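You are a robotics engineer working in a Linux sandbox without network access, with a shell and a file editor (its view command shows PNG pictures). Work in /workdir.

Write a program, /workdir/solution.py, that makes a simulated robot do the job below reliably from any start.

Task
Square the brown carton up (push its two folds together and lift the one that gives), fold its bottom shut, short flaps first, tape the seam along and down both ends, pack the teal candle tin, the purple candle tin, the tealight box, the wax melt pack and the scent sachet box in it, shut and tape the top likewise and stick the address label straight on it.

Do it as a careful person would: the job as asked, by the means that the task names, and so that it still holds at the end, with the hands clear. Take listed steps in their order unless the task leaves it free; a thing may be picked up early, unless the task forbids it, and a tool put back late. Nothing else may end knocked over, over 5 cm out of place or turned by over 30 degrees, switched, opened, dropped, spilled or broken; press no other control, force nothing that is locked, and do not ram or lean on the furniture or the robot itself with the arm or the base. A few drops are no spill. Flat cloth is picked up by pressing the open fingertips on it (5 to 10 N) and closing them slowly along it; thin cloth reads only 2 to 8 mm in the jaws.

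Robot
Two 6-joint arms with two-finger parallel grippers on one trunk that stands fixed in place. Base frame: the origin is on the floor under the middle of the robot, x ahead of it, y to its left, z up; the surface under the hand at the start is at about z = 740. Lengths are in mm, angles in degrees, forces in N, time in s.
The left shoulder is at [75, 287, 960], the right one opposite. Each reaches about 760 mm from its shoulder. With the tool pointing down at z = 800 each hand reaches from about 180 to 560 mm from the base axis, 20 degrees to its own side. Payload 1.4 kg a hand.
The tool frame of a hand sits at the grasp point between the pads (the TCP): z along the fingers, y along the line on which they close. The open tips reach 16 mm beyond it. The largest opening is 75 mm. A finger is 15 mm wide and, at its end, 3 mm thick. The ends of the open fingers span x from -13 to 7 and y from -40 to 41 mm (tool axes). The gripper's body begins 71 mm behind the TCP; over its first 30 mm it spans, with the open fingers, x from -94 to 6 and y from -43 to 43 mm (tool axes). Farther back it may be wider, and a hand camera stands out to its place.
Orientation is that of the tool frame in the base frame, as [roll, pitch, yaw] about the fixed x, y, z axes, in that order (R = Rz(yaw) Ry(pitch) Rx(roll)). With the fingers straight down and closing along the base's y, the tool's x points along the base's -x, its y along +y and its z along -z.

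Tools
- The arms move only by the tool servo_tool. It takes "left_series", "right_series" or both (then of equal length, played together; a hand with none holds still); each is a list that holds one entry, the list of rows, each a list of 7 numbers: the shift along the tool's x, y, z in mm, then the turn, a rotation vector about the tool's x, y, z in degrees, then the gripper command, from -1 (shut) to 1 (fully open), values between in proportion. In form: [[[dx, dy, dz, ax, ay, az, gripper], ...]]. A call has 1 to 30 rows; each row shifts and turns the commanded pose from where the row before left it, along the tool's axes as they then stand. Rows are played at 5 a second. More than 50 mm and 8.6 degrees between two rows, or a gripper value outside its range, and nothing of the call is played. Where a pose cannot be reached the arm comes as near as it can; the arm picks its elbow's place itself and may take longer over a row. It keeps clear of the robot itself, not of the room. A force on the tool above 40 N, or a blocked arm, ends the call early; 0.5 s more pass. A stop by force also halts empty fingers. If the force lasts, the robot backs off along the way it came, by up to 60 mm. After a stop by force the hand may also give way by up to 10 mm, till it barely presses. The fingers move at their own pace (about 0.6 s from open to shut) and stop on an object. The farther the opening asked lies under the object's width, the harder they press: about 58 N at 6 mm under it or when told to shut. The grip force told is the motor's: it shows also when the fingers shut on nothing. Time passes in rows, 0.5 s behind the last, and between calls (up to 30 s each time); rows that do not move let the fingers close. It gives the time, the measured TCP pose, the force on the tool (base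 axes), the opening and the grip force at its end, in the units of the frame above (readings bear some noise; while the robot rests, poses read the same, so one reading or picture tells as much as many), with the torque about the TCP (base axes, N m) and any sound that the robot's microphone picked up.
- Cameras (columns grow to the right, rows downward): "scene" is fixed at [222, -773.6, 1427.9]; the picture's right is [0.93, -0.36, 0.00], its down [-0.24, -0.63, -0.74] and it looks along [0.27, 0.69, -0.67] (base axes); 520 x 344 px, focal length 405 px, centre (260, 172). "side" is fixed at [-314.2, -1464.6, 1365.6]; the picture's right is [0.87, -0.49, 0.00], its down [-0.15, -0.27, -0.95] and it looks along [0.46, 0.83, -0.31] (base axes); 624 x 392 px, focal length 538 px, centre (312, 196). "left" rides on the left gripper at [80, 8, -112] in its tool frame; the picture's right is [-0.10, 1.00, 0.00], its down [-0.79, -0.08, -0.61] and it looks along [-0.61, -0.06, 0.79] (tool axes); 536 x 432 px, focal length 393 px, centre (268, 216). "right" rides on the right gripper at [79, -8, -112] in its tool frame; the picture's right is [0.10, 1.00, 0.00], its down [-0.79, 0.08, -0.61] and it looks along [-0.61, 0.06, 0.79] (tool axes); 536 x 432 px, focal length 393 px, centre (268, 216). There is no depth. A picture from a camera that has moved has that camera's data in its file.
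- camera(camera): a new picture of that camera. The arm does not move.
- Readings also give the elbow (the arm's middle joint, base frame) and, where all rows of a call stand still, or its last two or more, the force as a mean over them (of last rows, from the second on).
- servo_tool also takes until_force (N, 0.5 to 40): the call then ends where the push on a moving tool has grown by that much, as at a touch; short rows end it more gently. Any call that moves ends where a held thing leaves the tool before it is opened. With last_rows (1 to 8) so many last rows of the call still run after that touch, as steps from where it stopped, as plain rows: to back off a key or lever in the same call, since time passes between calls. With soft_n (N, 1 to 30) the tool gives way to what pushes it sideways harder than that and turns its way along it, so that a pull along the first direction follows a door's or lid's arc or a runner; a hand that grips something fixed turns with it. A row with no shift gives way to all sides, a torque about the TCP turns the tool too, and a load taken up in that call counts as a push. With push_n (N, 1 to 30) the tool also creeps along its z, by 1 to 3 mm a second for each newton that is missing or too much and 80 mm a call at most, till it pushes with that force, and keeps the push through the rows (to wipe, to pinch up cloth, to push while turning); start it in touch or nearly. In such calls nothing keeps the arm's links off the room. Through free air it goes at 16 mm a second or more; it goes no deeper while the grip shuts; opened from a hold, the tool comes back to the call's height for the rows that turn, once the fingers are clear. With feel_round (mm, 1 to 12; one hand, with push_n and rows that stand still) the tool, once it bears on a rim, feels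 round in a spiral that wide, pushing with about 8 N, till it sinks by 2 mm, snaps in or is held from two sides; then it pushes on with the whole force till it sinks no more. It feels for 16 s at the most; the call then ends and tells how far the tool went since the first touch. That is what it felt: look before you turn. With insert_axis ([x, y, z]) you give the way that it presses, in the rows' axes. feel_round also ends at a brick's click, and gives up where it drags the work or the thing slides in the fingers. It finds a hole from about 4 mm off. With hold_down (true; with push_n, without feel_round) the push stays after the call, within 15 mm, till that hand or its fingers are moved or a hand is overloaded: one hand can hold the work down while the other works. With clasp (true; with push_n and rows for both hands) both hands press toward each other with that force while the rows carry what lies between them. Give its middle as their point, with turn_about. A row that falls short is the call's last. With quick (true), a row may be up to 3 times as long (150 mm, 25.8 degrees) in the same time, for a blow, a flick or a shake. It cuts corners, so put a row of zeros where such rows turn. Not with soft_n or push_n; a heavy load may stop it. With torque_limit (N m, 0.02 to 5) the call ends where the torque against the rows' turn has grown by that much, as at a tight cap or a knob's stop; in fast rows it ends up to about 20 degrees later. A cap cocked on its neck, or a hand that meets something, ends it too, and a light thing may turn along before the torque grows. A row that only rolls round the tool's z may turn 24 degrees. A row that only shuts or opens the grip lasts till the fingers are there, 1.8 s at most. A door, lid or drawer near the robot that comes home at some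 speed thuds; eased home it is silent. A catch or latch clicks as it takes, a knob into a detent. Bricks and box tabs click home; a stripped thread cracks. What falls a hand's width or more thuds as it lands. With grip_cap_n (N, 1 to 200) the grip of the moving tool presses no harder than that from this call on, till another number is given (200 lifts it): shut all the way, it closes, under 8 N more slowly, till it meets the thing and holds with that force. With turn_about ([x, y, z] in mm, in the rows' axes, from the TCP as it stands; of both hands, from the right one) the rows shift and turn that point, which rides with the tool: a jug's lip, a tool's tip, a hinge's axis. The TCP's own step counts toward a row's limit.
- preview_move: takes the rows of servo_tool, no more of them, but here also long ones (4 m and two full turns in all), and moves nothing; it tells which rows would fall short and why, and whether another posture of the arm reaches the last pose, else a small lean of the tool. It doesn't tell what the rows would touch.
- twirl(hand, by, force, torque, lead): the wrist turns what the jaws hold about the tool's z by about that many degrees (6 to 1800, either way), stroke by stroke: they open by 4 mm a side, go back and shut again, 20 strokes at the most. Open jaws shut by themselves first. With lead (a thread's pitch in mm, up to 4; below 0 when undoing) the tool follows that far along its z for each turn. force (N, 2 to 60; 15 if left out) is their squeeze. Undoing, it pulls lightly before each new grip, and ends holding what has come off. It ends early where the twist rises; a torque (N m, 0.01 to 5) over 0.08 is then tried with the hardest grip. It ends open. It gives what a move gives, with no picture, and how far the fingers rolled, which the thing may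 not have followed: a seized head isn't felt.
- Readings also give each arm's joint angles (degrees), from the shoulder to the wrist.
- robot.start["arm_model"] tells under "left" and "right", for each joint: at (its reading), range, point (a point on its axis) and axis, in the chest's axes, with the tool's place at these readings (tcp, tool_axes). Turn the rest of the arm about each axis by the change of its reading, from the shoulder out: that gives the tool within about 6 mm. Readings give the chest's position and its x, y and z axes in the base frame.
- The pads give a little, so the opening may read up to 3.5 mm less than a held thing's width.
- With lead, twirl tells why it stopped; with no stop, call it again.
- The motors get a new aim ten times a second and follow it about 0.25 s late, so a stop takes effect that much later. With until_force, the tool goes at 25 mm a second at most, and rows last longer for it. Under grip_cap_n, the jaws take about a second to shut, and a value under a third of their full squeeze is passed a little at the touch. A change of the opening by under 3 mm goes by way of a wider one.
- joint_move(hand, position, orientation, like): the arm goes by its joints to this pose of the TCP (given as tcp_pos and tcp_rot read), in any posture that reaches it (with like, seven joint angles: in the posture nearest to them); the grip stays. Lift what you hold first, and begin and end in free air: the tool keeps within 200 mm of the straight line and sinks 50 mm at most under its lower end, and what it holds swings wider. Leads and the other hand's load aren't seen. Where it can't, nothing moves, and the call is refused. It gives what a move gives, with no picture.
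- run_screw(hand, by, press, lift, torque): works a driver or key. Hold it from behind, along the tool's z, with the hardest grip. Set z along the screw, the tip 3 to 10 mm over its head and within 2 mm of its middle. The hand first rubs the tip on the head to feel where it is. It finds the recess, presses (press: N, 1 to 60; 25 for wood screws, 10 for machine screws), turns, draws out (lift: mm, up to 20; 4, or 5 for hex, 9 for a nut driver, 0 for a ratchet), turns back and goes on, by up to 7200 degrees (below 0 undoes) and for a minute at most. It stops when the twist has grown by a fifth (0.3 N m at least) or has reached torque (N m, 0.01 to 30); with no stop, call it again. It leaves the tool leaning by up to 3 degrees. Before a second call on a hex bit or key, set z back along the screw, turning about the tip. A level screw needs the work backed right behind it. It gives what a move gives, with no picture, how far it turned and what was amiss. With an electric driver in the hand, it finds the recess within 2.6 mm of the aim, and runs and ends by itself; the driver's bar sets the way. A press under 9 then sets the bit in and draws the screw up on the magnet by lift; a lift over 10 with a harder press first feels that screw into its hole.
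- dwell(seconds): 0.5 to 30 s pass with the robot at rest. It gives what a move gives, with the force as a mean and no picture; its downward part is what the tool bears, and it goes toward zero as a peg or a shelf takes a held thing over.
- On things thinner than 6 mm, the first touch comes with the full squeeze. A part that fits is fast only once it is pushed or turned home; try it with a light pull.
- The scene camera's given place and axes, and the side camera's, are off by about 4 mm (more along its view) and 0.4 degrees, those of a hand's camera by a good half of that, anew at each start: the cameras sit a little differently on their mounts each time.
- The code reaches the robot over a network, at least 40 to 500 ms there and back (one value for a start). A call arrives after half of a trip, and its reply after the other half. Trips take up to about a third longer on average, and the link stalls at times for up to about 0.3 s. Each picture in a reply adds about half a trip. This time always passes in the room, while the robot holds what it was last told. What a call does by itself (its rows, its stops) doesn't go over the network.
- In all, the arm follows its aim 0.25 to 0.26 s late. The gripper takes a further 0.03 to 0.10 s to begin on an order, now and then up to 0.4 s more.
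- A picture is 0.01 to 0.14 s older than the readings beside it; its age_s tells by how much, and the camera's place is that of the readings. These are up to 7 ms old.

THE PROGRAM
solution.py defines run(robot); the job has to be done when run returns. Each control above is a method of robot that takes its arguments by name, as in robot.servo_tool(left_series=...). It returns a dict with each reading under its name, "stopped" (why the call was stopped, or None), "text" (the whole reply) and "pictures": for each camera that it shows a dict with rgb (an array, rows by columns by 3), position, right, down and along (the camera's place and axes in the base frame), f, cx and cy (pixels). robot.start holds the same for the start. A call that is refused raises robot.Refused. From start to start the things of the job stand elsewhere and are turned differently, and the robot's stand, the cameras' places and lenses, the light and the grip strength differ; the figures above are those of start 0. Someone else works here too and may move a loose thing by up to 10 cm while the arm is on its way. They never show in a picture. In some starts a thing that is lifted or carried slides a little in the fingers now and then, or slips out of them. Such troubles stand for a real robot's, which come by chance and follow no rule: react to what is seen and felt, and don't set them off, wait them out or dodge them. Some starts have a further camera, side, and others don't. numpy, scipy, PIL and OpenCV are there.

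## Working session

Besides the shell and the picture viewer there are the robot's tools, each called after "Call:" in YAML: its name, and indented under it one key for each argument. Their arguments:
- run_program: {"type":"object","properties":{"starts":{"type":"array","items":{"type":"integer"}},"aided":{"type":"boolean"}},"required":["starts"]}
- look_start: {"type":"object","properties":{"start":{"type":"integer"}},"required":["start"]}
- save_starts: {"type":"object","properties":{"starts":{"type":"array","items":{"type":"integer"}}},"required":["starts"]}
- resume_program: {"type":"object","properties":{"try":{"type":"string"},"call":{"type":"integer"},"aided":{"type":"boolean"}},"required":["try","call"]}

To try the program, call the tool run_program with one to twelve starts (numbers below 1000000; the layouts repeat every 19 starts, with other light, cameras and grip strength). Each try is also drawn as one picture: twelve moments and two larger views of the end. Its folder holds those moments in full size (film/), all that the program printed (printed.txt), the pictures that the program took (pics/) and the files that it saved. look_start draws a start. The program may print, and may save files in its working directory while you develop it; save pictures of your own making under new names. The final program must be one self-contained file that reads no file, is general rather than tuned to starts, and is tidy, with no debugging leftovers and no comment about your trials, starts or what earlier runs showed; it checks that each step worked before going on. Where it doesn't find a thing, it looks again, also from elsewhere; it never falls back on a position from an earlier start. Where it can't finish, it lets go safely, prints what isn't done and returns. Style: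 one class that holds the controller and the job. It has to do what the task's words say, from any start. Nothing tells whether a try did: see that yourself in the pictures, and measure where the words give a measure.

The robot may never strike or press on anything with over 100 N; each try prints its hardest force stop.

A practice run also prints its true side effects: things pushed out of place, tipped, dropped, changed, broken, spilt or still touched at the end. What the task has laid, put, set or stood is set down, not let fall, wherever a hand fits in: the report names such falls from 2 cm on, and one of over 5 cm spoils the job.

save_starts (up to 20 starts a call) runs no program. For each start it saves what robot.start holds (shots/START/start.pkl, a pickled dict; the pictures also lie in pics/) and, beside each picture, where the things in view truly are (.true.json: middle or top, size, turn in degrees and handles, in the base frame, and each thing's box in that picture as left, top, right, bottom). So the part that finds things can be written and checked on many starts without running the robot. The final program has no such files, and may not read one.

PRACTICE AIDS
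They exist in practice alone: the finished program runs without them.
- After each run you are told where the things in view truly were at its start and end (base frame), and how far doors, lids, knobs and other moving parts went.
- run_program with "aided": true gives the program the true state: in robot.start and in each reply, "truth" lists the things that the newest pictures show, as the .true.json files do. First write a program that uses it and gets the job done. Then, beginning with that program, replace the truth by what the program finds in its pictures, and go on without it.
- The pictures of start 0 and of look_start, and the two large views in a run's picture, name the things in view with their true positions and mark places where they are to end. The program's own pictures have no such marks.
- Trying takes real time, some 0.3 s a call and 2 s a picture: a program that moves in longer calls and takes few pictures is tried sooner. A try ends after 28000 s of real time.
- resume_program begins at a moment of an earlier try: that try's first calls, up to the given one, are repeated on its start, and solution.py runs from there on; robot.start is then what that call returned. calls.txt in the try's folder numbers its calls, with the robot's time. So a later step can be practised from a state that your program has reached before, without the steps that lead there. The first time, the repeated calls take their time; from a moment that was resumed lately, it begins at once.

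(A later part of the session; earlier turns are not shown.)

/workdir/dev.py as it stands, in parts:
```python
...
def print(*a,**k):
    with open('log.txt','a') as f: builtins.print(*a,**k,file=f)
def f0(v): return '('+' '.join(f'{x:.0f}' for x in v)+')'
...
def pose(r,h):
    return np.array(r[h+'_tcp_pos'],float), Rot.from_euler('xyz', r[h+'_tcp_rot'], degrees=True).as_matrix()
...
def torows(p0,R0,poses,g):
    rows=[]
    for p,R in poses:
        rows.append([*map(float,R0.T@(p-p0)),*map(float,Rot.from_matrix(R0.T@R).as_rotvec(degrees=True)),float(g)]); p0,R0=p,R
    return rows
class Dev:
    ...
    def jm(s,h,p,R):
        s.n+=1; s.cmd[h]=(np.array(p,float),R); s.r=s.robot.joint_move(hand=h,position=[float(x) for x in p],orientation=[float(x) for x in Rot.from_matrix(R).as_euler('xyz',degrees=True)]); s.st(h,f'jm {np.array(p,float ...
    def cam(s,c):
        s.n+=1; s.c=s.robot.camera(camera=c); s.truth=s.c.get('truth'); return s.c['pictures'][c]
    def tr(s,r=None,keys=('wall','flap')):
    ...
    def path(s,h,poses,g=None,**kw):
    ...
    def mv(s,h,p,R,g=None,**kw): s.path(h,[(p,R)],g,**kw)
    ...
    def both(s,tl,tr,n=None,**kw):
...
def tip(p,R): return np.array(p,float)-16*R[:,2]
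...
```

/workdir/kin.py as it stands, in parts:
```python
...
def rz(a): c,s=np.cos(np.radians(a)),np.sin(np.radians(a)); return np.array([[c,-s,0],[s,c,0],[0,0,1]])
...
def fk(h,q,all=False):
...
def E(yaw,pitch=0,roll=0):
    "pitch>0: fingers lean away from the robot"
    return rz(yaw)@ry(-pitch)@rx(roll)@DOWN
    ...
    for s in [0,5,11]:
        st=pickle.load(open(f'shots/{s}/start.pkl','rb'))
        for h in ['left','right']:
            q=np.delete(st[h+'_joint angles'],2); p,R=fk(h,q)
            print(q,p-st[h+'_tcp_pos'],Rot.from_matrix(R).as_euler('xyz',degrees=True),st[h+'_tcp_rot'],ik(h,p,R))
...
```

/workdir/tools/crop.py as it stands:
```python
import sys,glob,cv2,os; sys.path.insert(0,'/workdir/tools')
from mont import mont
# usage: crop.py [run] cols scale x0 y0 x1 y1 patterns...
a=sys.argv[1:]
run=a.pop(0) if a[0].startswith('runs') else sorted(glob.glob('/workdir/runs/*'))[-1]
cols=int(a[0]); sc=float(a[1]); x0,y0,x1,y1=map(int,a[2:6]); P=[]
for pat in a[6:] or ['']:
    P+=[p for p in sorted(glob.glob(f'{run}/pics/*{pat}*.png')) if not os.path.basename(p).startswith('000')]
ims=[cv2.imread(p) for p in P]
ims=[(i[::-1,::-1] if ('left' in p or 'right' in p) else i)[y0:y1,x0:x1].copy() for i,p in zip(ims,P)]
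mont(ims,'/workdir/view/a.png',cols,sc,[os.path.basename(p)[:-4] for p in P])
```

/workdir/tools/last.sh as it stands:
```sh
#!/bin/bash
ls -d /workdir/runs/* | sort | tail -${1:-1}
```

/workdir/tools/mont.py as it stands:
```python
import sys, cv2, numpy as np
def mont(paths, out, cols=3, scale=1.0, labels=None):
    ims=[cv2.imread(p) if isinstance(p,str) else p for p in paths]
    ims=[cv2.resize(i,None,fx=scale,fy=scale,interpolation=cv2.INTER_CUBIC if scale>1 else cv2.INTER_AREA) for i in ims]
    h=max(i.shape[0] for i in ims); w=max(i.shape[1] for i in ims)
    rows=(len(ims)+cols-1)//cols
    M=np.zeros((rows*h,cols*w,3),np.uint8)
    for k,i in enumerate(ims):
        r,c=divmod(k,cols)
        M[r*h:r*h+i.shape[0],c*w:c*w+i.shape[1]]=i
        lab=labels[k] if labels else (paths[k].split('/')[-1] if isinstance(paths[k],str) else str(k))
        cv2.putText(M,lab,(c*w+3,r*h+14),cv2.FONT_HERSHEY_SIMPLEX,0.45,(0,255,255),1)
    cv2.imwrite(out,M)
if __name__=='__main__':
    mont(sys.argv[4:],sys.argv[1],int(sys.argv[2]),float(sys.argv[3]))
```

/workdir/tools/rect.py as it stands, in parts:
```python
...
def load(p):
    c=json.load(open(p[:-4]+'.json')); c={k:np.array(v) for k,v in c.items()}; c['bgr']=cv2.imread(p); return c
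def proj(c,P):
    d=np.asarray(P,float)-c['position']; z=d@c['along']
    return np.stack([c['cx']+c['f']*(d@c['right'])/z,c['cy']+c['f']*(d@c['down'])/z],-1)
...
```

Call:
resume_program:
  try: "018_start9"
  call: 55
  aided: true

```text
start 9: the program ran to its end; ended at 94 s after 21 calls; force stops 0; side effects: none; picture: runs/019_start9/film.png
truly, at the start (base frame, mm): brown carton middle [330.0, -148.0, 742.0], turned -85.0 degrees; candle tin middle [482.0, 55.0, 759.0], turned 5.0 degrees; brown carton inside top [286.0, -152.0, 818.0], turned -85.0 degrees; candle tin middle [619.0, -39.0, 759.0], turned 9.0 degrees; tealight box middle [387.0, 107.0, 758.0], turned 85.0 degrees; wax melt pack middle [412.0, 224.0, 752.0], turned 83.0 degrees; scent sachet box middle [397.0, 337.0, 751.0], turned -169.0 degrees; address label middle [586.0, 162.0, 815.0], turned -98.0 degrees; brown carton left bottom flap middle [243.0, -126.0, 748.0], turned to 0.0 degrees (shut 90.0, open 0.0); brown carton left wall middle [327.0, -118.0, 748.0], turned to 2.0 degrees (shut 90.0, open 0.0); brown carton front bottom flap middle [242.0, -156.0, 742.0], turned to 0.0 degrees (shut 90.0, open 0.0); brown carton left top flap middle [412.0, -110.0, 748.0], turned to 0.0 degrees (shut 90.0, open 0.0); brown carton front top flap middle [419.0, -139.0, 742.0], turned to 0.0 degrees (shut 90.0, open 0.0); label feeder middle [619.0, 157.0, 777.0], turned -98.0 degrees; brown carton back bottom flap middle [256.0, -306.0, 751.0], turned to 0.0 degrees (shut 90.0, open 0.0); brown carton back wall middle [344.0, -297.0, 751.0], turned to 178.0 degrees (shut 90.0, open 0.0)
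truly, at the end (base frame, mm): brown carton middle [447.0, -68.0, 866.0], turned -99.0 degrees; candle tin middle [484.0, 77.0, 759.0], turned 2.0 degrees; brown carton inside top [523.0, -81.0, 911.0], turned -99.0 degrees; candle tin middle [635.0, -42.0, 759.0], turned 10.0 degrees; tealight box middle [384.0, 167.0, 758.0], turned 86.0 degrees; wax melt pack middle [414.0, 252.0, 752.0], turned 82.0 degrees; scent sachet box middle [397.0, 337.0, 751.0], turned -169.0 degrees; address label middle [586.0, 162.0, 815.0], turned -98.0 degrees; brown carton left bottom flap middle [540.0, 20.0, 951.0], turned to 0.0 degrees (shut 90.0, open 0.0); brown carton right bottom flap middle [505.0, -190.0, 951.0], turned to 1.0 degrees (shut 90.0, open 0.0); brown carton front bottom flap middle [450.0, -69.0, 955.0], turned to 3.5 degrees (shut 90.0, open 0.0); brown carton left wall middle [540.0, 20.0, 866.0], turned to 86.7 degrees (shut 90.0, open 0.0); brown carton right wall middle [505.0, -190.0, 866.0], turned to 86.7 degrees (shut 90.0, open 0.0); brown carton left top flap middle [540.0, 20.0, 782.0], turned to 0.4 degrees (shut 90.0, open 0.0); brown carton right top flap middle [505.0, -190.0, 782.0], turned to -0.0 degrees (shut 90.0, open 0.0); red tape gun middle [484.0, -563.0, 769.0], turned 27.0 degrees
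truly, parts that move: brown carton left bottom flap turns from 90 (shut) to 0 (open) degrees: 0 at the start, 0 to 0 on the way, 0 at the end; brown carton left wall turns from 90 (shut) to 0 (open) degrees: 2 at the start, 2 to 90.5 on the way, 86.7 at the end; brown carton front bottom flap turns from 90 (shut) to 0 (open) degrees: 0 at the start, 0 to 16.5 on the way, 3.5 at the end; brown carton left top flap turns from 90 (shut) to 0 (open) degrees: 0 at the start, 0 to 0.4 on the way, 0.4 at the end; brown carton front top flap turns from 90 (shut) to 0 (open) degrees: 0 at the start, -3.2 to 1.5 on the way, -0.8 at the end; brown carton back bottom flap turns from 90 (shut) to 0 (open) degrees: 0 at the start, 0 to 0 on the way, -0 at the end; brown carton back wall turns from 90 (shut) to 0 (open) degrees: 178 at the start, 89.5 to 178 on the way, 93.3 at the end; brown carton right wall turns from 90 (shut) to 0 (open) degrees: 90.5 at the start, 78.6 to 90.5 on the way, 86.7 at the end
```

```bash
cd /workdir; cat $(tools/last.sh)/log.txt | cut -c1-300; python tools/crop.py 5 0.8 130 0 560 320 side scene
```

```text
2 right 0 (-3 -0 -1)
      C(371 -125 866)y-84t90 bw=91 fbf=0 kbf=-0 lbf=0 lw=89 rbf=-0 rtf=-0 rw=89
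3 right 30 (3 0 0)
      C(370 -93 866)y-85t90 bw=97 fbf=0 kbf=-0 lbf=0 lw=83 rbf=2 rtf=-0 rw=83
4 right 60 (0 -0 1)
      C(371 -66 866)y-87t90 bw=99 fbf=0 kbf=-0 lbf=0 lw=81 rbf=2 rtf=-0 rw=81
5 right 90 (-0 -2 2)
      C(373 -49 866)y-86t90 bw=101 fbf=0 kbf=-0 lbf=0 lw=79 rbf=4 rtf=-0 rw=79
6 right 120 (2 1 6)
      C(374 -43 866)y-86t90 bw=101 fbf=0 ftf=1 kbf=-0 lbf=0 rbf=4 rtf=-0 rw=79
7 right 135 (1 0 5)
      C(376 -44 867)y-86t90 bw=101 fbf=0 ftf=1 kbf=-0 lbf=0 rbf=1 rtf=-0 rw=79
      C(376 -44 866)y-86t90 bw=101 fbf=0 kbf=-0 lbf=0 lw=79 rbf=1 rtf=-0 rw=79
12 left 0 (-3 2 -2)
      C(411 -58 866)y-95t90 bw=96 fbf=2 ftf=0 kbf=-0 lbf=0 ltf=0 lw=84 rbf=1
13 left 30 (-3 2 0)
      C(416 -64 866)y-96t90 bw=94 fbf=2 ftf=0 kbf=-0 lbf=0 lw=86 rbf=1 rw=86
14 left 60 (-2 3 -0)
      C(425 -68 866)y-97t90 bw=93 fbf=2 ftf=0 kbf=-0 lbf=0 lw=87 rbf=1 rw=87
15 left 90 (-1 1 6)
      C(435 -70 866)y-97t90 bw=93 fbf=6 ftf=-0 kbf=-0 lbf=0 lw=87 rbf=1 rw=87
16 left 115 (-0 -1 10)
      C(439 -70 866)y-97t90 bw=93 fbf=16 ftf=-3 kbf=-0 lbf=0 lw=87 rbf=1 rw=87
      C(447 -68 866)y-99t90 bw=93 fbf=4 ftf=-1 kbf=-0 lbf=0 lw=87 rbf=1 rw=87
      C(447 -68 866)y-99t90 fbf=4 lbf=0 ltf=0 lw=87 rbf=1 rtf=-0 rw=87
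```

View /workdir/view/a.png

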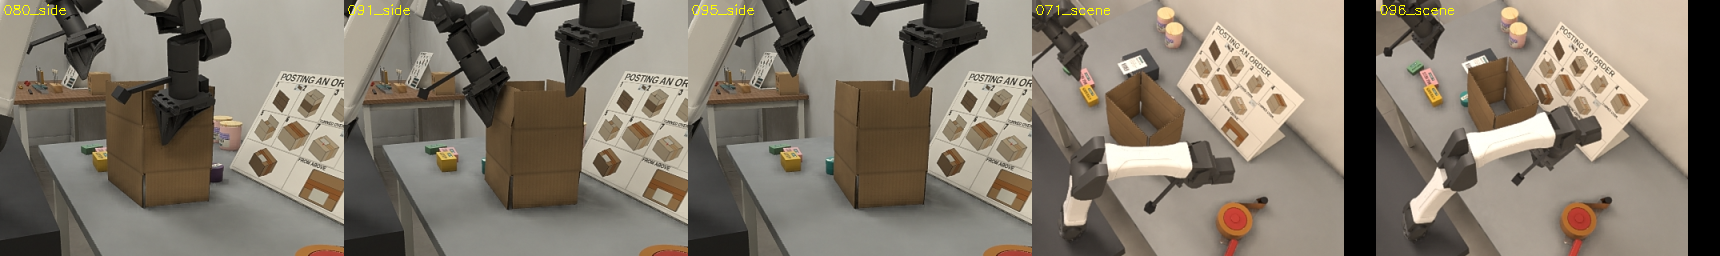

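```bash
cd /workdir; cat > solution.py <<'E'
import sys; sys.path.insert(0,'/workdir')
from dev import *
def run(robot):
    d=Dev(robot); d.g={'left':-1,'right':-1}; st=d.st; d.st=lambda h,t='':[print('  !!',v) for k,v in d.r.items() if (k=='stopped' and v)]
    M=rz(4); c=np.array([442,-119,0]); W=lambda *p:c+M@np.array(p,float)
    def P(s,a,off=5,r=60,up=0,lean=18):
        R=M@E(0,10,-lean*s)
        return tip(W(-25,s*(107-r*np.sin(np.radians(a))+off*np.cos(np.radians(a))),up+913+r*np.cos(np.radians(a))+off*np.sin(np.radians(a))),R),R
    d.both(P(1,0,40,up=40),P(-1,0,40,up=40)); d.both(P(1,0,20),P(-1,0,20))
    for a in range(0,136,15):
        d.both(P(1,a),P(-1,a),n=3); print(d.n,a,f0(d.r['left_wrist_force']),f0(d.r['right_wrist_force'])); d.tr()
        if a in (45,90,135): d.cam('side')
    d.both(P(1,135,up=70),P(-1,135,up=70),step=20); d.tr()
    d.both(P(1,90,up=130),P(-1,90,up=130),step=20); d.tr()
    d.both(P(1,0,120,up=50),P(-1,0,120,up=50))
    d.cam('side'); d.cam('scene'); d.tr(d.c); d.r=robot.dwell(seconds=20); d.tr()
E
```

```text
(no output)
```

Call:
resume_program:
  try: "018_start9"
  call: 55
  aided: true

```text
start 9: the program ran to its end; ended at 108 s after 21 calls; force stops 0; side effects: none; picture: runs/020_start9/film.png
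truly, at the start (base frame, mm): brown carton middle [330.0, -148.0, 742.0], turned -85.0 degrees; candle tin middle [482.0, 55.0, 759.0], turned 5.0 degrees; brown carton inside top [286.0, -152.0, 818.0], turned -85.0 degrees; candle tin middle [619.0, -39.0, 759.0], turned 9.0 degrees; tealight box middle [387.0, 107.0, 758.0], turned 85.0 degrees; wax melt pack middle [412.0, 224.0, 752.0], turned 83.0 degrees; scent sachet box middle [397.0, 337.0, 751.0], turned -169.0 degrees; address label middle [586.0, 162.0, 815.0], turned -98.0 degrees; brown carton left bottom flap middle [243.0, -126.0, 748.0], turned to 0.0 degrees (shut 90.0, open 0.0); brown carton left wall middle [327.0, -118.0, 748.0], turned to 2.0 degrees (shut 90.0, open 0.0); brown carton front bottom flap middle [242.0, -156.0, 742.0], turned to 0.0 degrees (shut 90.0, open 0.0); brown carton left top flap middle [412.0, -110.0, 748.0], turned to 0.0 degrees (shut 90.0, open 0.0); brown carton front top flap middle [419.0, -139.0, 742.0], turned to 0.0 degrees (shut 90.0, open 0.0); label feeder middle [619.0, 157.0, 777.0], turned -98.0 degrees; brown carton back bottom flap middle [256.0, -306.0, 751.0], turned to 0.0 degrees (shut 90.0, open 0.0); brown carton back wall middle [344.0, -297.0, 751.0], turned to 178.0 degrees (shut 90.0, open 0.0)
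truly, at the end (base frame, mm): brown carton middle [371.0, -120.0, 866.0], turned -84.0 degrees; candle tin middle [482.0, 55.0, 759.0], turned 5.0 degrees; brown carton inside top [447.0, -112.0, 911.0], turned -84.0 degrees; candle tin middle [619.0, -39.0, 759.0], turned 9.0 degrees; tealight box middle [384.0, 167.0, 758.0], turned 86.0 degrees; wax melt pack middle [414.0, 252.0, 752.0], turned 82.0 degrees; scent sachet box middle [397.0, 337.0, 751.0], turned -169.0 degrees; address label middle [586.0, 162.0, 815.0], turned -98.0 degrees; brown carton right bottom flap middle [456.0, -187.0, 930.0], turned to 63.9 degrees (shut 90.0, open 0.0); brown carton right wall middle [458.0, -221.0, 866.0], turned to 87.5 degrees (shut 90.0, open 0.0); brown carton left bottom flap middle [438.0, -44.0, 927.0], turned to 68.5 degrees (shut 90.0, open 0.0); brown carton left wall middle [436.0, -9.0, 866.0], turned to 87.5 degrees (shut 90.0, open 0.0); brown carton front bottom flap middle [371.0, -120.0, 955.0], turned to 0.1 degrees (shut 90.0, open 0.0); brown carton right top flap middle [458.0, -221.0, 782.0], turned to -0.0 degrees (shut 90.0, open 0.0); brown carton back bottom flap middle [524.0, -110.0, 955.0], turned to -0.0 degrees (shut 90.0, open 0.0); brown carton left top flap middle [436.0, -9.0, 782.0], turned to -0.0 degrees (shut 90.0, open 0.0)
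truly, parts that move: brown carton left bottom flap turns from 90 (shut) to 0 (open) degrees: 0 at the start, 0 to 132.1 on the way, 68.5 at the end; brown carton left wall turns from 90 (shut) to 0 (open) degrees: 2 at the start, 2 to 89.3 on the way, 87.5 at the end; brown carton front bottom flap turns from 90 (shut) to 0 (open) degrees: 0 at the start, 0 to 0.1 on the way, 0.1 at the end; brown carton left top flap turns from 90 (shut) to 0 (open) degrees: 0 at the start, 0 to 0 on the way, -0 at the end; brown carton front top flap turns from 90 (shut) to 0 (open) degrees: 0 at the start, 0 to 0 on the way, 0 at the end; brown carton back bottom flap turns from 90 (shut) to 0 (open) degrees: 0 at the start, 0 to 0 on the way, -0 at the end; brown carton back wall turns from 90 (shut) to 0 (open) degrees: 178 at the start, 90.7 to 178 on the way, 92.5 at the end; brown carton right bottom flap turns from 90 (shut) to 0 (open) degrees: -0 at the start, -0 to 123.6 on the way, 63.9 at the end
```

```bash
cd /workdir; cat $(tools/last.sh)/log.txt | cut -c1-300; python tools/crop.py 6 0.7 130 0 560 320 side scene
```

```text
3 0 (-4 3 -2) (2 -1 1)
      C(371 -125 866)y-84t90 bw=91 fbf=0 kbf=-0 lbf=0 ltf=-0 lw=89 rbf=-0 rw=89
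4 15 (-4 5 -1) (1 -2 -0)
      C(371 -120 866)y-84t90 bw=92 fbf=0 kbf=-0 lbf=4 ltf=-0 lw=88 rbf=6 rw=88
5 30 (-4 7 1) (2 -4 4)
      C(371 -120 866)y-84t90 bw=92 fbf=0 kbf=-0 lbf=13 ltf=-0 lw=88 rbf=16 rw=88
6 45 (-2 7 3) (2 -4 3)
      C(371 -120 866)y-84t90 bw=92 fbf=0 kbf=-0 lbf=27 ltf=-0 lw=88 rbf=31 rw=88
8 60 (-3 5 3) (3 -1 4)
      C(371 -120 866)y-84t90 bw=92 fbf=0 kbf=-0 lbf=49 ltf=-0 lw=88 rbf=49 rw=88
9 75 (0 3 5) (-0 -3 4)
      C(371 -120 866)y-84t90 bw=92 fbf=0 kbf=-0 lbf=70 ltf=-0 lw=88 rbf=64 rw=88
10 90 (-1 2 5) (-0 -2 4)
      C(371 -120 866)y-84t90 bw=92 fbf=0 kbf=-0 lbf=89 ltf=-0 lw=88 rbf=80 rw=88
12 105 (2 -1 4) (1 -2 5)
      C(371 -120 866)y-84t90 bw=92 fbf=0 kbf=-0 lbf=109 ltf=-0 lw=88 rbf=97 rw=88
13 120 (1 -2 3) (0 -1 3)
      C(371 -120 866)y-84t90 bw=92 fbf=0 kbf=-0 lbf=119 ltf=-0 lw=88 rbf=113 rw=88
14 135 (2 -2 3) (0 2 4)
      C(371 -120 866)y-84t90 bw=92 fbf=0 lbf=132 ltf=-0 lw=88 rbf=124 rtf=-0 rw=88
      C(371 -120 866)y-84t90 bw=92 fbf=0 kbf=-0 lbf=69 ltf=-0 lw=88 rbf=64 rw=88
  !! margin left -99
  !! margin right -0.08162821730783776
  !! left  row 4 (row 4: joint 4 at its end (1 is at the shoulder); short by 16.0 mm and 0.0 degrees)
      C(371 -120 866)y-84t90 bw=92 fbf=0 kbf=-0 lbf=68 ltf=-0 lw=88 rbf=64 rw=88
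  !! margin right -6.759906842287805
      C(371 -120 866)y-84t90 fbf=0 kbf=-0 lbf=68 ltf=-0 lw=88 rbf=64 rtf=-0 rw=88
      C(371 -120 866)y-84t90 fbf=0 kbf=-0 lbf=68 ltf=-0 lw=88 rbf=64 rtf=-0 rw=88
```

View /workdir/view/a.png

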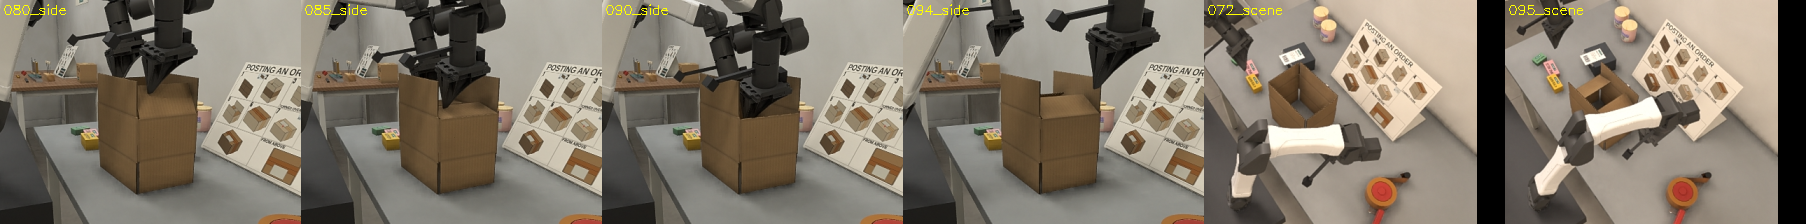

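```bash
cd /workdir; cat > tools/hull.py <<'E'
import sys,pickle; sys.path.insert(0,'/workdir'); sys.path.insert(0,'/workdir/tools')
from kin import *; from rect import *; from mont import mont
def view(s,h,cam='side',sc=4):
    st=pickle.load(open(f'shots/{s}/start.pkl','rb')); c=load(f'shots/{s}/pics/000_{cam}.png')
    q=np.delete(st[h+'_joint angles'],2); p,R,P=fk(h,q,True)
    u=proj(c,p-100*R[:,2]-20*R[:,0]); d=(p-c['position'])@c['along']; k=c['f']/d
    # resample into the tool's xz plane
    X,Z=np.meshgrid(np.arange(130,-170,-.5),np.arange(-290,30,.5))
    uv=(proj(c,p+X[...,None]*R[:,0]+Z[...,None]*R[:,2])-.5).astype(np.float32)
    im=cv2.remap(c['bgr'],uv[...,0],uv[...,1],cv2.INTER_CUBIC); im=np.clip(im*1.8,0,255).astype(np.uint8)
    for x in range(-160,130,20):
        cv2.putText(im,str(x),(int((130-x)*2)-12,12),0,.35,(0,0,255),1)
        for z in range(-280,30,20): cv2.circle(im,(int((130-x)*2),int((z+290)*2)),1,(0,255,255),-1)
    for z in range(-280,30,20): cv2.putText(im,str(z),(2,int((z+290)*2)+4),0,.35,(0,0,255),1)
    v=(p-c['position'])/np.linalg.norm(p-c['position'])
    return im,abs(v@R[:,1]),k
res=[]
for s in range(19):
    for cam in ('side','scene'):
      for h in ('left','right'):
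        im,a,k=view(s,h,cam); res.append((a,k,s,cam,h,im))
res=[r for r in res if r[0]>0.93]; res.sort(key=lambda r:-r[1]); print([r[:5] for r in res[:6]])
mont([r[5] for r in res[:2]],'view/a.png',2,1,['','',''])
E
python tools/hull.py
```

```text
[(np.float64(0.9749797721661366), np.float64(0.6413886576215947), 9, 'side', 'right'), (np.float64(0.9877960965610255), np.float64(0.6097709398564228), 1, 'side', 'right'), (np.float64(0.9880981104832164), np.float64(0.5023416402233415), 2, 'side', 'right'), (np.float64(0.9546654833435766), np.float64(0.47805281241826436), 12, 'side', 'right'), (np.float64(0.9660101414801159), np.float64(0.46977746409633636), 9, 'side', 'left'), (np.float64(0.9385191987771879), np.float64(0.4203038247652517), 17, 'side', 'left')]
```

View /workdir/view/a.png

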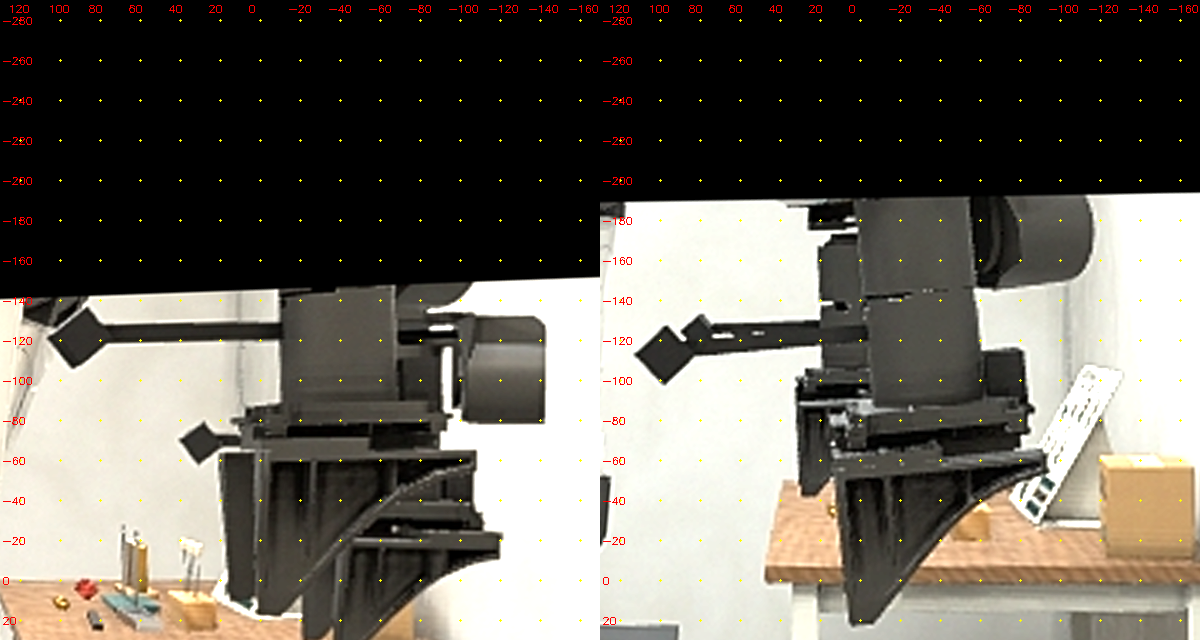

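```bash
cd /workdir; cat > solution.py <<'E'
import sys; sys.path.insert(0,'/workdir')
from dev import *
def run(robot):
    d=Dev(robot)
    d.mv('left',[300,250,950],E(-30,20))
    R=E(90,0); d.mv('right',[330,-330,860],R,g=1)
    d.mv('left',[330,10,930],E(-90,45)); d.cam('left'); pickle.dump(pose(d.r,'right'),open('p.pkl','wb'))
    d.mv('right',[330,-330,860],R,g=-1); d.cam('left');
    d.mv('right',[330,-330,860],E(0,0),g=1); d.cam('left'); d.cam('side'); pickle.dump(pose(d.r,'right'),open('q.pkl','wb'))
    d.mv('right',[330,-330,860],E(-90,0),g=1); d.cam('left'); d.cam('side'); pickle.dump(pose(d.r,'right'),open('r.pkl','wb'))
E
cat > tools/hull2.py <<'E'
import sys,pickle,glob; sys.path.insert(0,'/workdir'); sys.path.insert(0,'/workdir/tools')
from kin import *; from rect import *; from mont import mont
run=sorted(glob.glob('runs/*'))[-1]
def view(pic,pk,x0):
    c=load(pic); p,R=pickle.load(open(f'{run}/{pk}.pkl','rb'))
    Y,Z=np.meshgrid(np.arange(-100,100,.4),np.arange(-200,30,.4))
    uv=(proj(c,p+x0*R[:,0]+Y[...,None]*R[:,1]+Z[...,None]*R[:,2])-.5).astype(np.float32)
    im=cv2.remap(c['bgr'],uv[...,0],uv[...,1],cv2.INTER_CUBIC); im=np.clip(im*1.8,0,255).astype(np.uint8)
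    for x in range(-100,100,20):
        cv2.putText(im,str(x),(int((x+100)*2.5)-12,12),0,.35,(0,0,255),1)
        for z in range(-200,30,20): cv2.circle(im,(int((x+100)*2.5),int((z+200)*2.5)),1,(0,255,255),-1)
    for z in range(-200,30,20): cv2.putText(im,str(z),(2,int((z+200)*2.5)+4),0,.35,(0,0,255),1)
    return im
S=sorted(glob.glob(run+'/pics/*side.png')); print(S)
L=sorted(glob.glob(run+'/pics/*left.png'))
mont([view(S[-1],'r',0),view(L[-1],'r',0),view(L[2],'p',-20)],'view/a.png',3,1,['','',''])
E
```

```text
(no output)
```

Call:
run_program:
  starts: [9]

```text
start 9: the program ran to its end; ended at 17 s after 12 calls; force stops 0; side effects: none; picture: runs/021_start9/film.png
truly, at the start (base frame, mm): brown carton middle [330.0, -148.0, 742.0], turned -85.0 degrees; candle tin middle [482.0, 55.0, 759.0], turned 5.0 degrees; brown carton inside top [286.0, -152.0, 818.0], turned -85.0 degrees; candle tin middle [619.0, -39.0, 759.0], turned 9.0 degrees; tealight box middle [387.0, 107.0, 758.0], turned 85.0 degrees; wax melt pack middle [412.0, 224.0, 752.0], turned 83.0 degrees; scent sachet box middle [397.0, 337.0, 751.0], turned -169.0 degrees; address label middle [586.0, 162.0, 815.0], turned -98.0 degrees; brown carton left bottom flap middle [243.0, -126.0, 748.0], turned to 0.0 degrees (shut 90.0, open 0.0); brown carton left wall middle [327.0, -118.0, 748.0], turned to 2.0 degrees (shut 90.0, open 0.0); brown carton front bottom flap middle [242.0, -156.0, 742.0], turned to 0.0 degrees (shut 90.0, open 0.0); brown carton left top flap middle [412.0, -110.0, 748.0], turned to 0.0 degrees (shut 90.0, open 0.0); brown carton front top flap middle [419.0, -139.0, 742.0], turned to 0.0 degrees (shut 90.0, open 0.0); label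 feeder middle [619.0, 157.0, 777.0], turned -98.0 degrees; brown carton back bottom flap middle [256.0, -306.0, 751.0], turned to 0.0 degrees (shut 90.0, open 0.0); brown carton back wall middle [344.0, -297.0, 751.0], turned to 178.0 degrees (shut 90.0, open 0.0)
truly, at the end (base frame, mm): candle tin middle [482.0, 55.0, 759.0], turned 5.0 degrees; brown carton inside top [286.0, -152.0, 818.0], turned -85.0 degrees; candle tin middle [619.0, -39.0, 759.0], turned 9.0 degrees; tealight box middle [387.0, 107.0, 758.0], turned 85.0 degrees; wax melt pack middle [412.0, 224.0, 752.0], turned 83.0 degrees; scent sachet box middle [397.0, 337.0, 751.0], turned -169.0 degrees; address label middle [586.0, 162.0, 815.0], turned -98.0 degrees; brown carton back wall middle [344.0, -297.0, 751.0], turned to 178.0 degrees (shut 90.0, open 0.0); brown carton right wall middle [347.0, -327.0, 744.0], turned to 2.0 degrees (shut 90.0, open 0.0); brown carton right bottom flap middle [263.0, -335.0, 744.0], turned to -0.0 degrees (shut 90.0, open 0.0); brown carton back bottom flap middle [256.0, -306.0, 751.0], turned to 0.0 degrees (shut 90.0, open 0.0); brown carton right top flap middle [432.0, -319.0, 744.0], turned to -0.0 degrees (shut 90.0, open 0.0); brown carton back top flap middle [433.0, -289.0, 751.0], turned to 0.0 degrees (shut 90.0, open 0.0); brown carton left wall middle [327.0, -118.0, 748.0], turned to 2.0 degrees (shut 90.0, open 0.0); brown carton front bottom flap middle [242.0, -156.0, 742.0], turned to 0.0 degrees (shut 90.0, open 0.0); brown carton left top flap middle [412.0, -110.0, 748.0], turned to 0.0 degrees (shut 90.0, open 0.0)
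truly, parts that move: brown carton left bottom flap turns from 90 (shut) to 0 (open) degrees: 0 at the start, 0 to 0 on the way, 0 at the end; brown carton left wall turns from 90 (shut) to 0 (open) degrees: 2 at the start, 2 to 2 on the way, 2 at the end; brown carton front bottom flap turns from 90 (shut) to 0 (open) degrees: 0 at the start, 0 to 0 on the way, 0 at the end; brown carton left top flap turns from 90 (shut) to 0 (open) degrees: 0 at the start, 0 to 0 on the way, 0 at the end; brown carton front top flap turns from 90 (shut) to 0 (open) degrees: 0 at the start, 0 to 0 on the way, 0 at the end; brown carton back bottom flap turns from 90 (shut) to 0 (open) degrees: 0 at the start, 0 to 0 on the way, 0 at the end; brown carton back wall turns from 90 (shut) to 0 (open) degrees: 178 at the start, 178 to 178 on the way, 178 at the end; brown carton right bottom flap turns from 90 (shut) to 0 (open) degrees: -0 at the start, -0 to -0 on the way, -0 at the end
```

```bash
cd /workdir; cat $(tools/last.sh)/log.txt | cut -c1-300; python tools/hull2.py
```

```text
1 l (300 250 950) p(299.3 250.6 948.9) (-30 19 0) F(1 0 1) w75.0  
2 r (330 -330 860) p(329.2 -329.9 861.0) (90 -0 0) F(-0 0 1) w75.2  
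3 l (330 10 930) p(328.6 11.8 928.2) (-89 45 -0) F(-4 2 -2) w75.0  
5 r (330 -330 860) p(329.1 -330.0 859.8) (90 0 0) F(0 0 0) w0.0  
7 r (330 -330 860) p(330.3 -330.8 859.8) (1 0 0) F(-2 0 -0) w74.5  
10 r (330 -330 860) p(330.3 -330.1 859.2) (-90 -0 -0) F(2 -1 -1) w74.5  
['runs/021_start9/pics/000_side.png', 'runs/021_start9/pics/011_side.png', 'runs/021_start9/pics/014_side.png']
```

View /workdir/view/a.png

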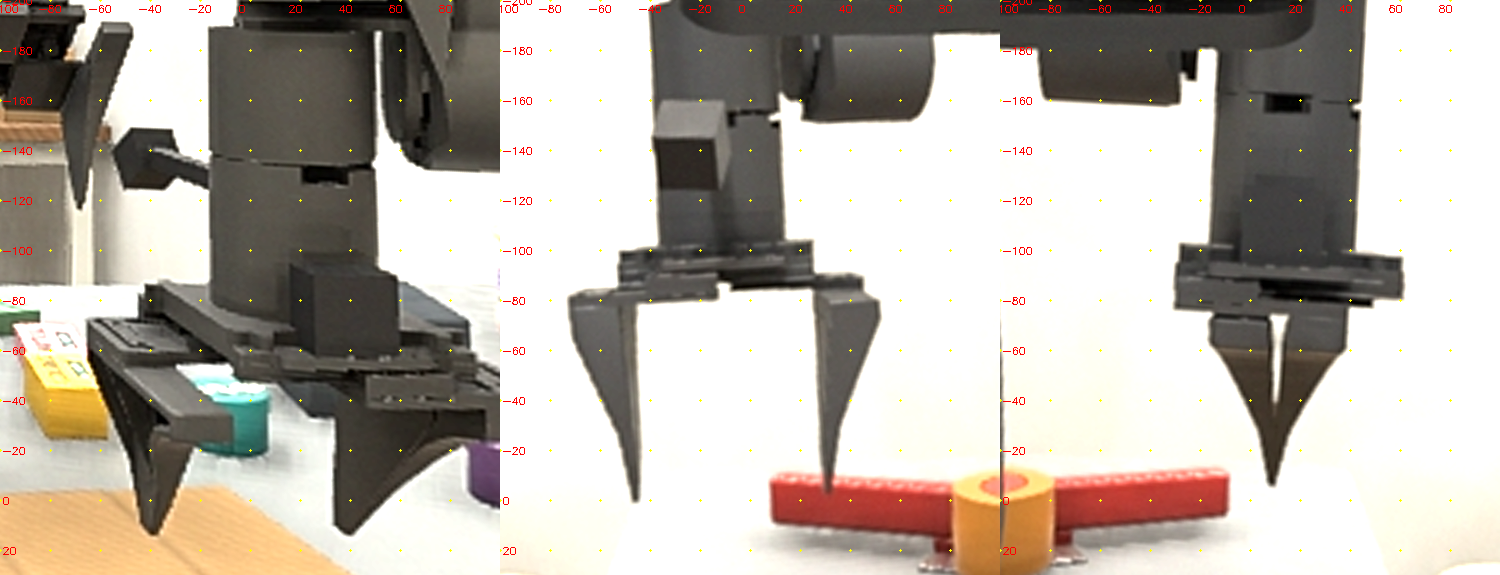

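```bash
mkdir -p /workdir/src; cd /workdir; cat > src/a_head.py <<'E'
"""Squares a flat carton, shuts and tapes its bottom, packs it, shuts and tapes its top and labels it.

Lengths are in mm, angles in degrees and forces in N, in the robot's base frame.
A pose is a pair (position, rotation matrix).
"""
import cv2
import numpy as np
from scipy import ndimage
from scipy.optimize import least_squares, minimize
from scipy.spatial.transform import Rotation

HANDS = ('left', 'right')
SIDE = {'left': 1, 'right': -1}
TABLE = 740.0
UP = np.array([0.0, 0.0, 1.0])

# The arms
JOINT_LOW = np.array([-148, -88, 14, -88, 2, -118.0])
JOINT_HIGH = np.array([173, 118, 175, 88, 178, 118.0])
STIFFNESS = np.array([340, 370, 350, 17, 13, 10.0])      # N m / rad
FLANGE = np.array([[0, 0, 1.0], [0, 1, 0], [-1, 0, 0]])
DOWN = np.diag([-1.0, 1, -1])
TIP = 16.0                                               # fingertips beyond the TCP
OPEN = 75.0

# Balls that fill a hand, in tool axes: x, y, z, radius. A finger's y counts from its pad.
FINGER = np.array([[-3, 1, 11, 5], [-5, 2, 0, 6], [-6, 3, -14, 7], [-21, 2, -14, 6],
                   [-6, 6, -30, 9], [-27, 5, -30, 9], [-45, 4, -37, 6], [-7, 12, -53, 13],
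                   [-33, 12, -53, 13], [-60, 11, -55, 11], [-85, 10, -60, 10.0]])
PALM = np.array([[x, y, -80, 12] for x in (-83, -57, -31, -6) for y in (-33, 0, 33)]
                + [[-44, 0, z, 30] for z in (-110, -140, -170)]
                + [[x, 0, -123, 7] for x in (10, 35, 60)] + [[92, 0, -120, 19.0]])
TIP_BALLS = 8                                            # the first balls of a hull: the fingers' ends

# The carton: half its length and width between the creases, a wall's height and a flap's length
HALF_LONG, HALF_WIDE, WALL, FLAP, CARD = 106.8, 76.7, 101.0, 76.0, 3.0

# The tape gun, in its own axes (x from handle to nose, z off its side plate)
ROLLER = np.array([141.5, -50.5, 0.0])
ROLLER_RADIUS = 12.0
GUN_WEIGHT = 3.5
GUN_BALLS = np.array([[37, 10, 0, 58], [100, -22, 0, 36], [138, -45, 12, 19], [138, -45, -12, 19]]
                     + [[x, -17, 0, 19.0] for x in (-45, -75, -105, -137)])


class Failed(Exception):
    """A step could not be done."""


def turn(axis, angle):
    """Rotation matrices about the x (0), y (1) or z (2) axis."""
    angle = np.radians(np.asarray(angle, float))
    i, j = (axis + 1) % 3, (axis + 2) % 3
    matrix = np.zeros(angle.shape + (3, 3))
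    matrix[..., axis, axis] = 1
    matrix[..., i, i] = matrix[..., j, j] = np.cos(angle)
    matrix[..., j, i] = np.sin(angle)
    matrix[..., i, j] = -np.sin(angle)
    return matrix


def rx(angle):
    return turn(0, angle)


def ry(angle):
    return turn(1, angle)


def rz(angle):
    return turn(2, angle)


def vec(*values):
    return np.array(values, float)


def sin(angle):
    return np.sin(np.radians(angle))


def cos(angle):
    return np.cos(np.radians(angle))


def wrap(angle, period=360.0):
    return (angle + period / 2) % period - period / 2


def heading(vector):
    return np.degrees(np.arctan2(vector[..., 1], vector[..., 0]))


def tool(yaw, pitch=0.0, roll=0.0):
    """The tool pointing down; pitch leans the fingers toward the heading yaw, roll to its left."""
    return rz(yaw) @ ry(-np.asarray(pitch, float)) @ rx(roll) @ DOWN


def tools(yaws, pitches, rolls):
    """Every combination of these angles, as tool rotations."""
    return tool(*(grid.ravel() for grid in np.meshgrid(yaws, pitches, rolls)))


def at_tip(point, rot):
    """The pose that has its fingertips at this point."""
    return point - TIP * rot[..., 2], rot


def blend(start, end, share):
    step = Rotation.from_matrix(start[1].T @ end[1]).as_rotvec()
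    return start[0] + (end[0] - start[0]) * share, start[1] @ Rotation.from_rotvec(step * share).as_matrix()


def apart(first, second):
    """The distance and the angle between two poses."""
    return (np.linalg.norm(first[0] - second[0]),
            np.degrees(Rotation.from_matrix(first[1].T @ second[1]).magnitude()))


def forward(hand, joints):
    """The tool's pose, and the places of shoulder, elbow, the two wrist joints and the wrist's motor."""
    joints = np.asarray(joints, float)
    side = SIDE[hand]
    rot = rz(-side * joints[..., 0])
    shoulder = vec(60, 300 * side, 960) + rot @ vec(20, 0, 0)
    rot = rot @ ry(joints[..., 1])
    elbow = shoulder + rot @ vec(0, 0, 264)
    rot = rot @ ry(joints[..., 2] - 90)
    wrist = elbow + rot @ vec(245, 0, 60)
    rot = rot @ ry(joints[..., 3])
    knuckle = wrist + rot @ vec(74, 0, 0)
    motor = knuckle + rot @ vec(0, 0, 60)
    rot = rot @ rz(side * (joints[..., 4] - 90)) @ rx(-side * joints[..., 5])
    return (knuckle + rot @ vec(166.3, 0, -44), rot @ FLANGE), (shoulder, elbow, wrist, knuckle, motor)


def inverse(hand, pose):
    """The joint angles of a pose or of many; nan where the arm is too short."""
    pos, rot = pose
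    side = SIDE[hand]
    knuckle = pos - 166.3 * rot[..., 2] - 44 * rot[..., 0] - vec(60, 300 * side, 960)
    swing = heading(knuckle)
    rest = rz(-swing) @ rot @ FLANGE.T
    yaw = np.degrees(np.arcsin(np.clip(rest[..., 1, 0], -1, 1)))
    pitch = wrap(np.degrees(np.arctan2(-rest[..., 2, 0], rest[..., 0, 0])) - 90) + 90
    rest = np.swapaxes(ry(pitch) @ rz(yaw), -1, -2) @ rest
    roll = np.degrees(np.arctan2(rest[..., 2, 1], rest[..., 1, 1]))
    out = np.hypot(knuckle[..., 0], knuckle[..., 1]) - 20 - 74 * cos(pitch)
    rise = knuckle[..., 2] + 74 * sin(pitch)
    forearm = np.hypot(245, 60)
    with np.errstate(invalid='ignore'):
        bend = np.arccos((out ** 2 + rise ** 2 - 264 ** 2 - forearm ** 2) / (2 * 264 * forearm))
    lift = np.degrees(np.arctan2(out, rise) - np.arctan2(forearm * np.sin(bend), 264 + forearm * np.cos(bend)))
    elbow = np.degrees(bend + np.arctan2(60, 245))
    return np.stack([-side * swing, lift, elbow, pitch - lift - elbow + 90, 90 + side * yaw, -side * roll], -1)


def slack(joints):
    """How far the nearest joint is from its end."""
    return np.nan_to_num(np.minimum(joints - JOINT_LOW, JOINT_HIGH - joints).min(-1), nan=-99.0)


def loaded(hand, pose, *loads):
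    """The aim at which the soft arm rests at this pose while it exerts the (point, force) loads."""
    joints = inverse(hand, pose)
    if slack(joints) < -20:
        return pose
    (pos, rot), _ = forward(hand, joints + np.degrees(1e-4) * np.eye(6))
    torque = sum((pos + rot @ (pose[1].T @ (point - pose[0])) - point) @ force / 0.1 for point, force in loads)
    return forward(hand, np.clip(joints + np.degrees(torque / STIFFNESS), JOINT_LOW + 1, JOINT_HIGH - 1))[0]


def pushing(hand, pose, force):
    """The aim for pushing with the fingertips."""
    return loaded(hand, pose, (pose[0] + TIP * pose[1][:, 2], force))


def hull(hand, joints, width=0.0, held=None):
    """Centres and radii of the balls that fill an arm, its hand and what that holds."""
    (pos, rot), (shoulder, elbow, wrist, knuckle, motor) = forward(hand, joints)
    finger = FINGER + vec(0, width / 2, 0, 0)
    fingers = np.stack([finger, finger * vec(1, -1, 1, 1)], 1).reshape(-1, 4)
    balls = np.vstack([fingers, PALM] + ([] if held is None else [held]))
    centres = pos[..., None, :] + balls[:, :3] @ np.swapaxes(rot, -1, -2)
    links = [motor, (knuckle + wrist) / 2] + [wrist + (elbow - wrist) * k / 5 for k in range(6)]
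    links += [(elbow + shoulder) / 2]
    return (np.concatenate([centres, np.stack(links, -2)], -2),
            np.concatenate([balls[:, 3], [34, 36] + [38] * 7]))


def block(centre, rot, half):
    """A box that the hands keep clear of."""
    return np.asarray(centre, float), rot, np.asarray(half, float)


def clearance(centres, radii, blocks):
    """The least distance between balls and boxes."""
    least = np.full(centres.shape[:-2], 999.0)
    for centre, rot, half in blocks:
        beyond = np.abs((centres - centre) @ rot) - half
        distance = np.sqrt((np.maximum(beyond, 0) ** 2).sum(-1)) + np.minimum(beyond.max(-1), 0)
        least = np.minimum(least, (distance - radii).min(-1))
    return least


def spacing(first, second):
    """The least distance between two hulls."""
    (a, ra), (b, rb) = first, second
    square = (a ** 2).sum(-1)[..., None] + (b ** 2).sum(-1)[..., None, :] - 2 * a @ np.swapaxes(b, -1, -2)
    return (np.sqrt(np.maximum(square, 0)) - ra[:, None] - rb).min((-1, -2))
E
cat > solution.py <<'E'
import sys; sys.path.insert(0,'/workdir'); sys.path.insert(0,'/workdir/src')
from a_head import *
import dev,pickle
def run(robot):
    d=dev.Dev(robot); rng=np.random.default_rng(0); out=[]
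    d.mv('left',[300,400,950],tool(0,10)); d.mv('right',[330,-300,900],tool(0,10))
    def probe(h,goal,tag):
        q0=inverse(h,d.cmd[h]); q1=inverse(h,goal)
        Q=[q0+(q1-q0)*t for t in np.linspace(0,1,31)[1:]]
        rows=dev.torows(*d.cmd[h],[forward(h,q)[0] for q in Q],d.g[h])
        r=robot.preview_move(**{h+'_series':[rows]}); out.append((tag,h,np.array(Q),r['text'],d.cmd['left']))
    n=0
    while n<50:
        g=(vec(rng.uniform(140,260),rng.uniform(-450,0),rng.uniform(760,960)),tool(rng.uniform(-60,60),rng.uniform(-10,45),rng.uniform(-40,40)))
        if slack(inverse('right',g))>3: probe('right',g,'base'); n+=1
    d.mv('left',[400,-20,920],tool(-20,25,-15),g=-1); d.mv('right',[400,-330,920],tool(0,10),g=-1)
    n=0
    while n<50:
        g=(vec(rng.uniform(330,460),rng.uniform(-90,0),rng.uniform(880,1000)),tool(rng.uniform(-60,90),rng.uniform(0,60),rng.uniform(-40,40)))
        if slack(inverse('right',g))>3: probe('right',g,'arm'); n+=1
    pickle.dump(out,open('probe.pkl','wb'))
E
```

```text
(no output)
```

Call:
run_program:
  starts: [9]
  aided: true

```text
start 9: the program ran to its end; ended at 22 s after 104 calls; force stops 0; side effects: none; picture: runs/022_start9/film.png
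truly, at the start (base frame, mm): brown carton middle [330.0, -148.0, 742.0], turned -85.0 degrees; candle tin middle [482.0, 55.0, 759.0], turned 5.0 degrees; brown carton inside top [286.0, -152.0, 818.0], turned -85.0 degrees; candle tin middle [619.0, -39.0, 759.0], turned 9.0 degrees; tealight box middle [387.0, 107.0, 758.0], turned 85.0 degrees; wax melt pack middle [412.0, 224.0, 752.0], turned 83.0 degrees; scent sachet box middle [397.0, 337.0, 751.0], turned -169.0 degrees; address label middle [586.0, 162.0, 815.0], turned -98.0 degrees; brown carton left bottom flap middle [243.0, -126.0, 748.0], turned to 0.0 degrees (shut 90.0, open 0.0); brown carton left wall middle [327.0, -118.0, 748.0], turned to 2.0 degrees (shut 90.0, open 0.0); brown carton front bottom flap middle [242.0, -156.0, 742.0], turned to 0.0 degrees (shut 90.0, open 0.0); brown carton left top flap middle [412.0, -110.0, 748.0], turned to 0.0 degrees (shut 90.0, open 0.0); brown carton front top flap middle [419.0, -139.0, 742.0], turned to 0.0 degrees (shut 90.0, open 0.0); label feeder middle [619.0, 157.0, 777.0], turned -98.0 degrees; brown carton back bottom flap middle [256.0, -306.0, 751.0], turned to 0.0 degrees (shut 90.0, open 0.0); brown carton back wall middle [344.0, -297.0, 751.0], turned to 178.0 degrees (shut 90.0, open 0.0)
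truly, at the end (base frame, mm): brown carton middle [330.0, -148.0, 742.0], turned -85.0 degrees; candle tin middle [482.0, 55.0, 759.0], turned 5.0 degrees; brown carton inside top [286.0, -152.0, 818.0], turned -85.0 degrees; candle tin middle [619.0, -39.0, 759.0], turned 9.0 degrees; tealight box middle [387.0, 107.0, 758.0], turned 85.0 degrees; wax melt pack middle [412.0, 224.0, 752.0], turned 83.0 degrees; scent sachet box middle [397.0, 337.0, 751.0], turned -169.0 degrees; address label middle [586.0, 162.0, 815.0], turned -98.0 degrees; brown carton back top flap middle [433.0, -289.0, 751.0], turned to 0.0 degrees (shut 90.0, open 0.0); brown carton right top flap middle [432.0, -319.0, 744.0], turned to -0.0 degrees (shut 90.0, open 0.0); brown carton back wall middle [344.0, -297.0, 751.0], turned to 178.0 degrees (shut 90.0, open 0.0); brown carton right wall middle [347.0, -327.0, 744.0], turned to 2.0 degrees (shut 90.0, open 0.0); brown carton left top flap middle [412.0, -110.0, 748.0], turned to 0.0 degrees (shut 90.0, open 0.0); brown carton left wall middle [327.0, -118.0, 748.0], turned to 2.0 degrees (shut 90.0, open 0.0); brown carton front top flap middle [419.0, -139.0, 742.0], turned to 0.0 degrees (shut 90.0, open 0.0); brown carton right bottom flap middle [263.0, -335.0, 744.0], turned to -0.0 degrees (shut 90.0, open 0.0)
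truly, parts that move: brown carton left bottom flap turns from 90 (shut) to 0 (open) degrees: 0 at the start, 0 to 0 on the way, 0 at the end; brown carton left wall turns from 90 (shut) to 0 (open) degrees: 2 at the start, 2 to 2 on the way, 2 at the end; brown carton front bottom flap turns from 90 (shut) to 0 (open) degrees: 0 at the start, 0 to 0 on the way, 0 at the end; brown carton left top flap turns from 90 (shut) to 0 (open) degrees: 0 at the start, 0 to 0 on the way, 0 at the end; brown carton front top flap turns from 90 (shut) to 0 (open) degrees: 0 at the start, 0 to 0 on the way, 0 at the end; brown carton back bottom flap turns from 90 (shut) to 0 (open) degrees: 0 at the start, 0 to 0 on the way, 0 at the end; brown carton back wall turns from 90 (shut) to 0 (open) degrees: 178 at the start, 178 to 178 on the way, 178 at the end; brown carton right bottom flap turns from 90 (shut) to 0 (open) degrees: -0 at the start, -0 to -0 on the way, -0 at the end
```

```bash
cd /workdir; python - <<'E'
import pickle,glob
o=pickle.load(open(sorted(glob.glob('runs/*'))[-1]+'/probe.pkl','rb'))
for i in (0,1,2,3,50,51,52): print(o[i][3][:420],'\n')
E
```

```text
every row is in reach 

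every row is in reach 

every row is in reach 

right hand would fall short: row 27, 28, 29, 30 (row 27: the arm would meet the robot's body; short by 3.0 mm and 1.0 degrees; no clear posture reaches the last pose from here; it does with the tool turned by [-5.0, 14.0, -4.0] degrees about the base axes) 

right hand would fall short: row 21, 22, 23, 24, 25, 26, 27, 28, 29, 30 (row 21: the arm would meet the other arm; short by 12.0 mm and 2.0 degrees; no clear posture reaches the last pose from here; it does with the tool turned by [19.0, -15.0, 17.0] degrees about the base axes) 

right hand would fall short: row 28, 29, 30 (row 28: the arm would meet the other arm; short by 6.0 mm and 1.0 degrees; no clear posture reaches the last pose from here; it does with the tool turned by [-4.0, -14.0, -5.0] degrees about the base axes) 

right hand would fall short: row 21, 22, 23, 24, 25, 26, 27, 28, 29, 30 (row 21: the arm would meet the other arm; short by 11.0 mm and 2.0 degrees; no clear posture reaches the last pose from here) 
```

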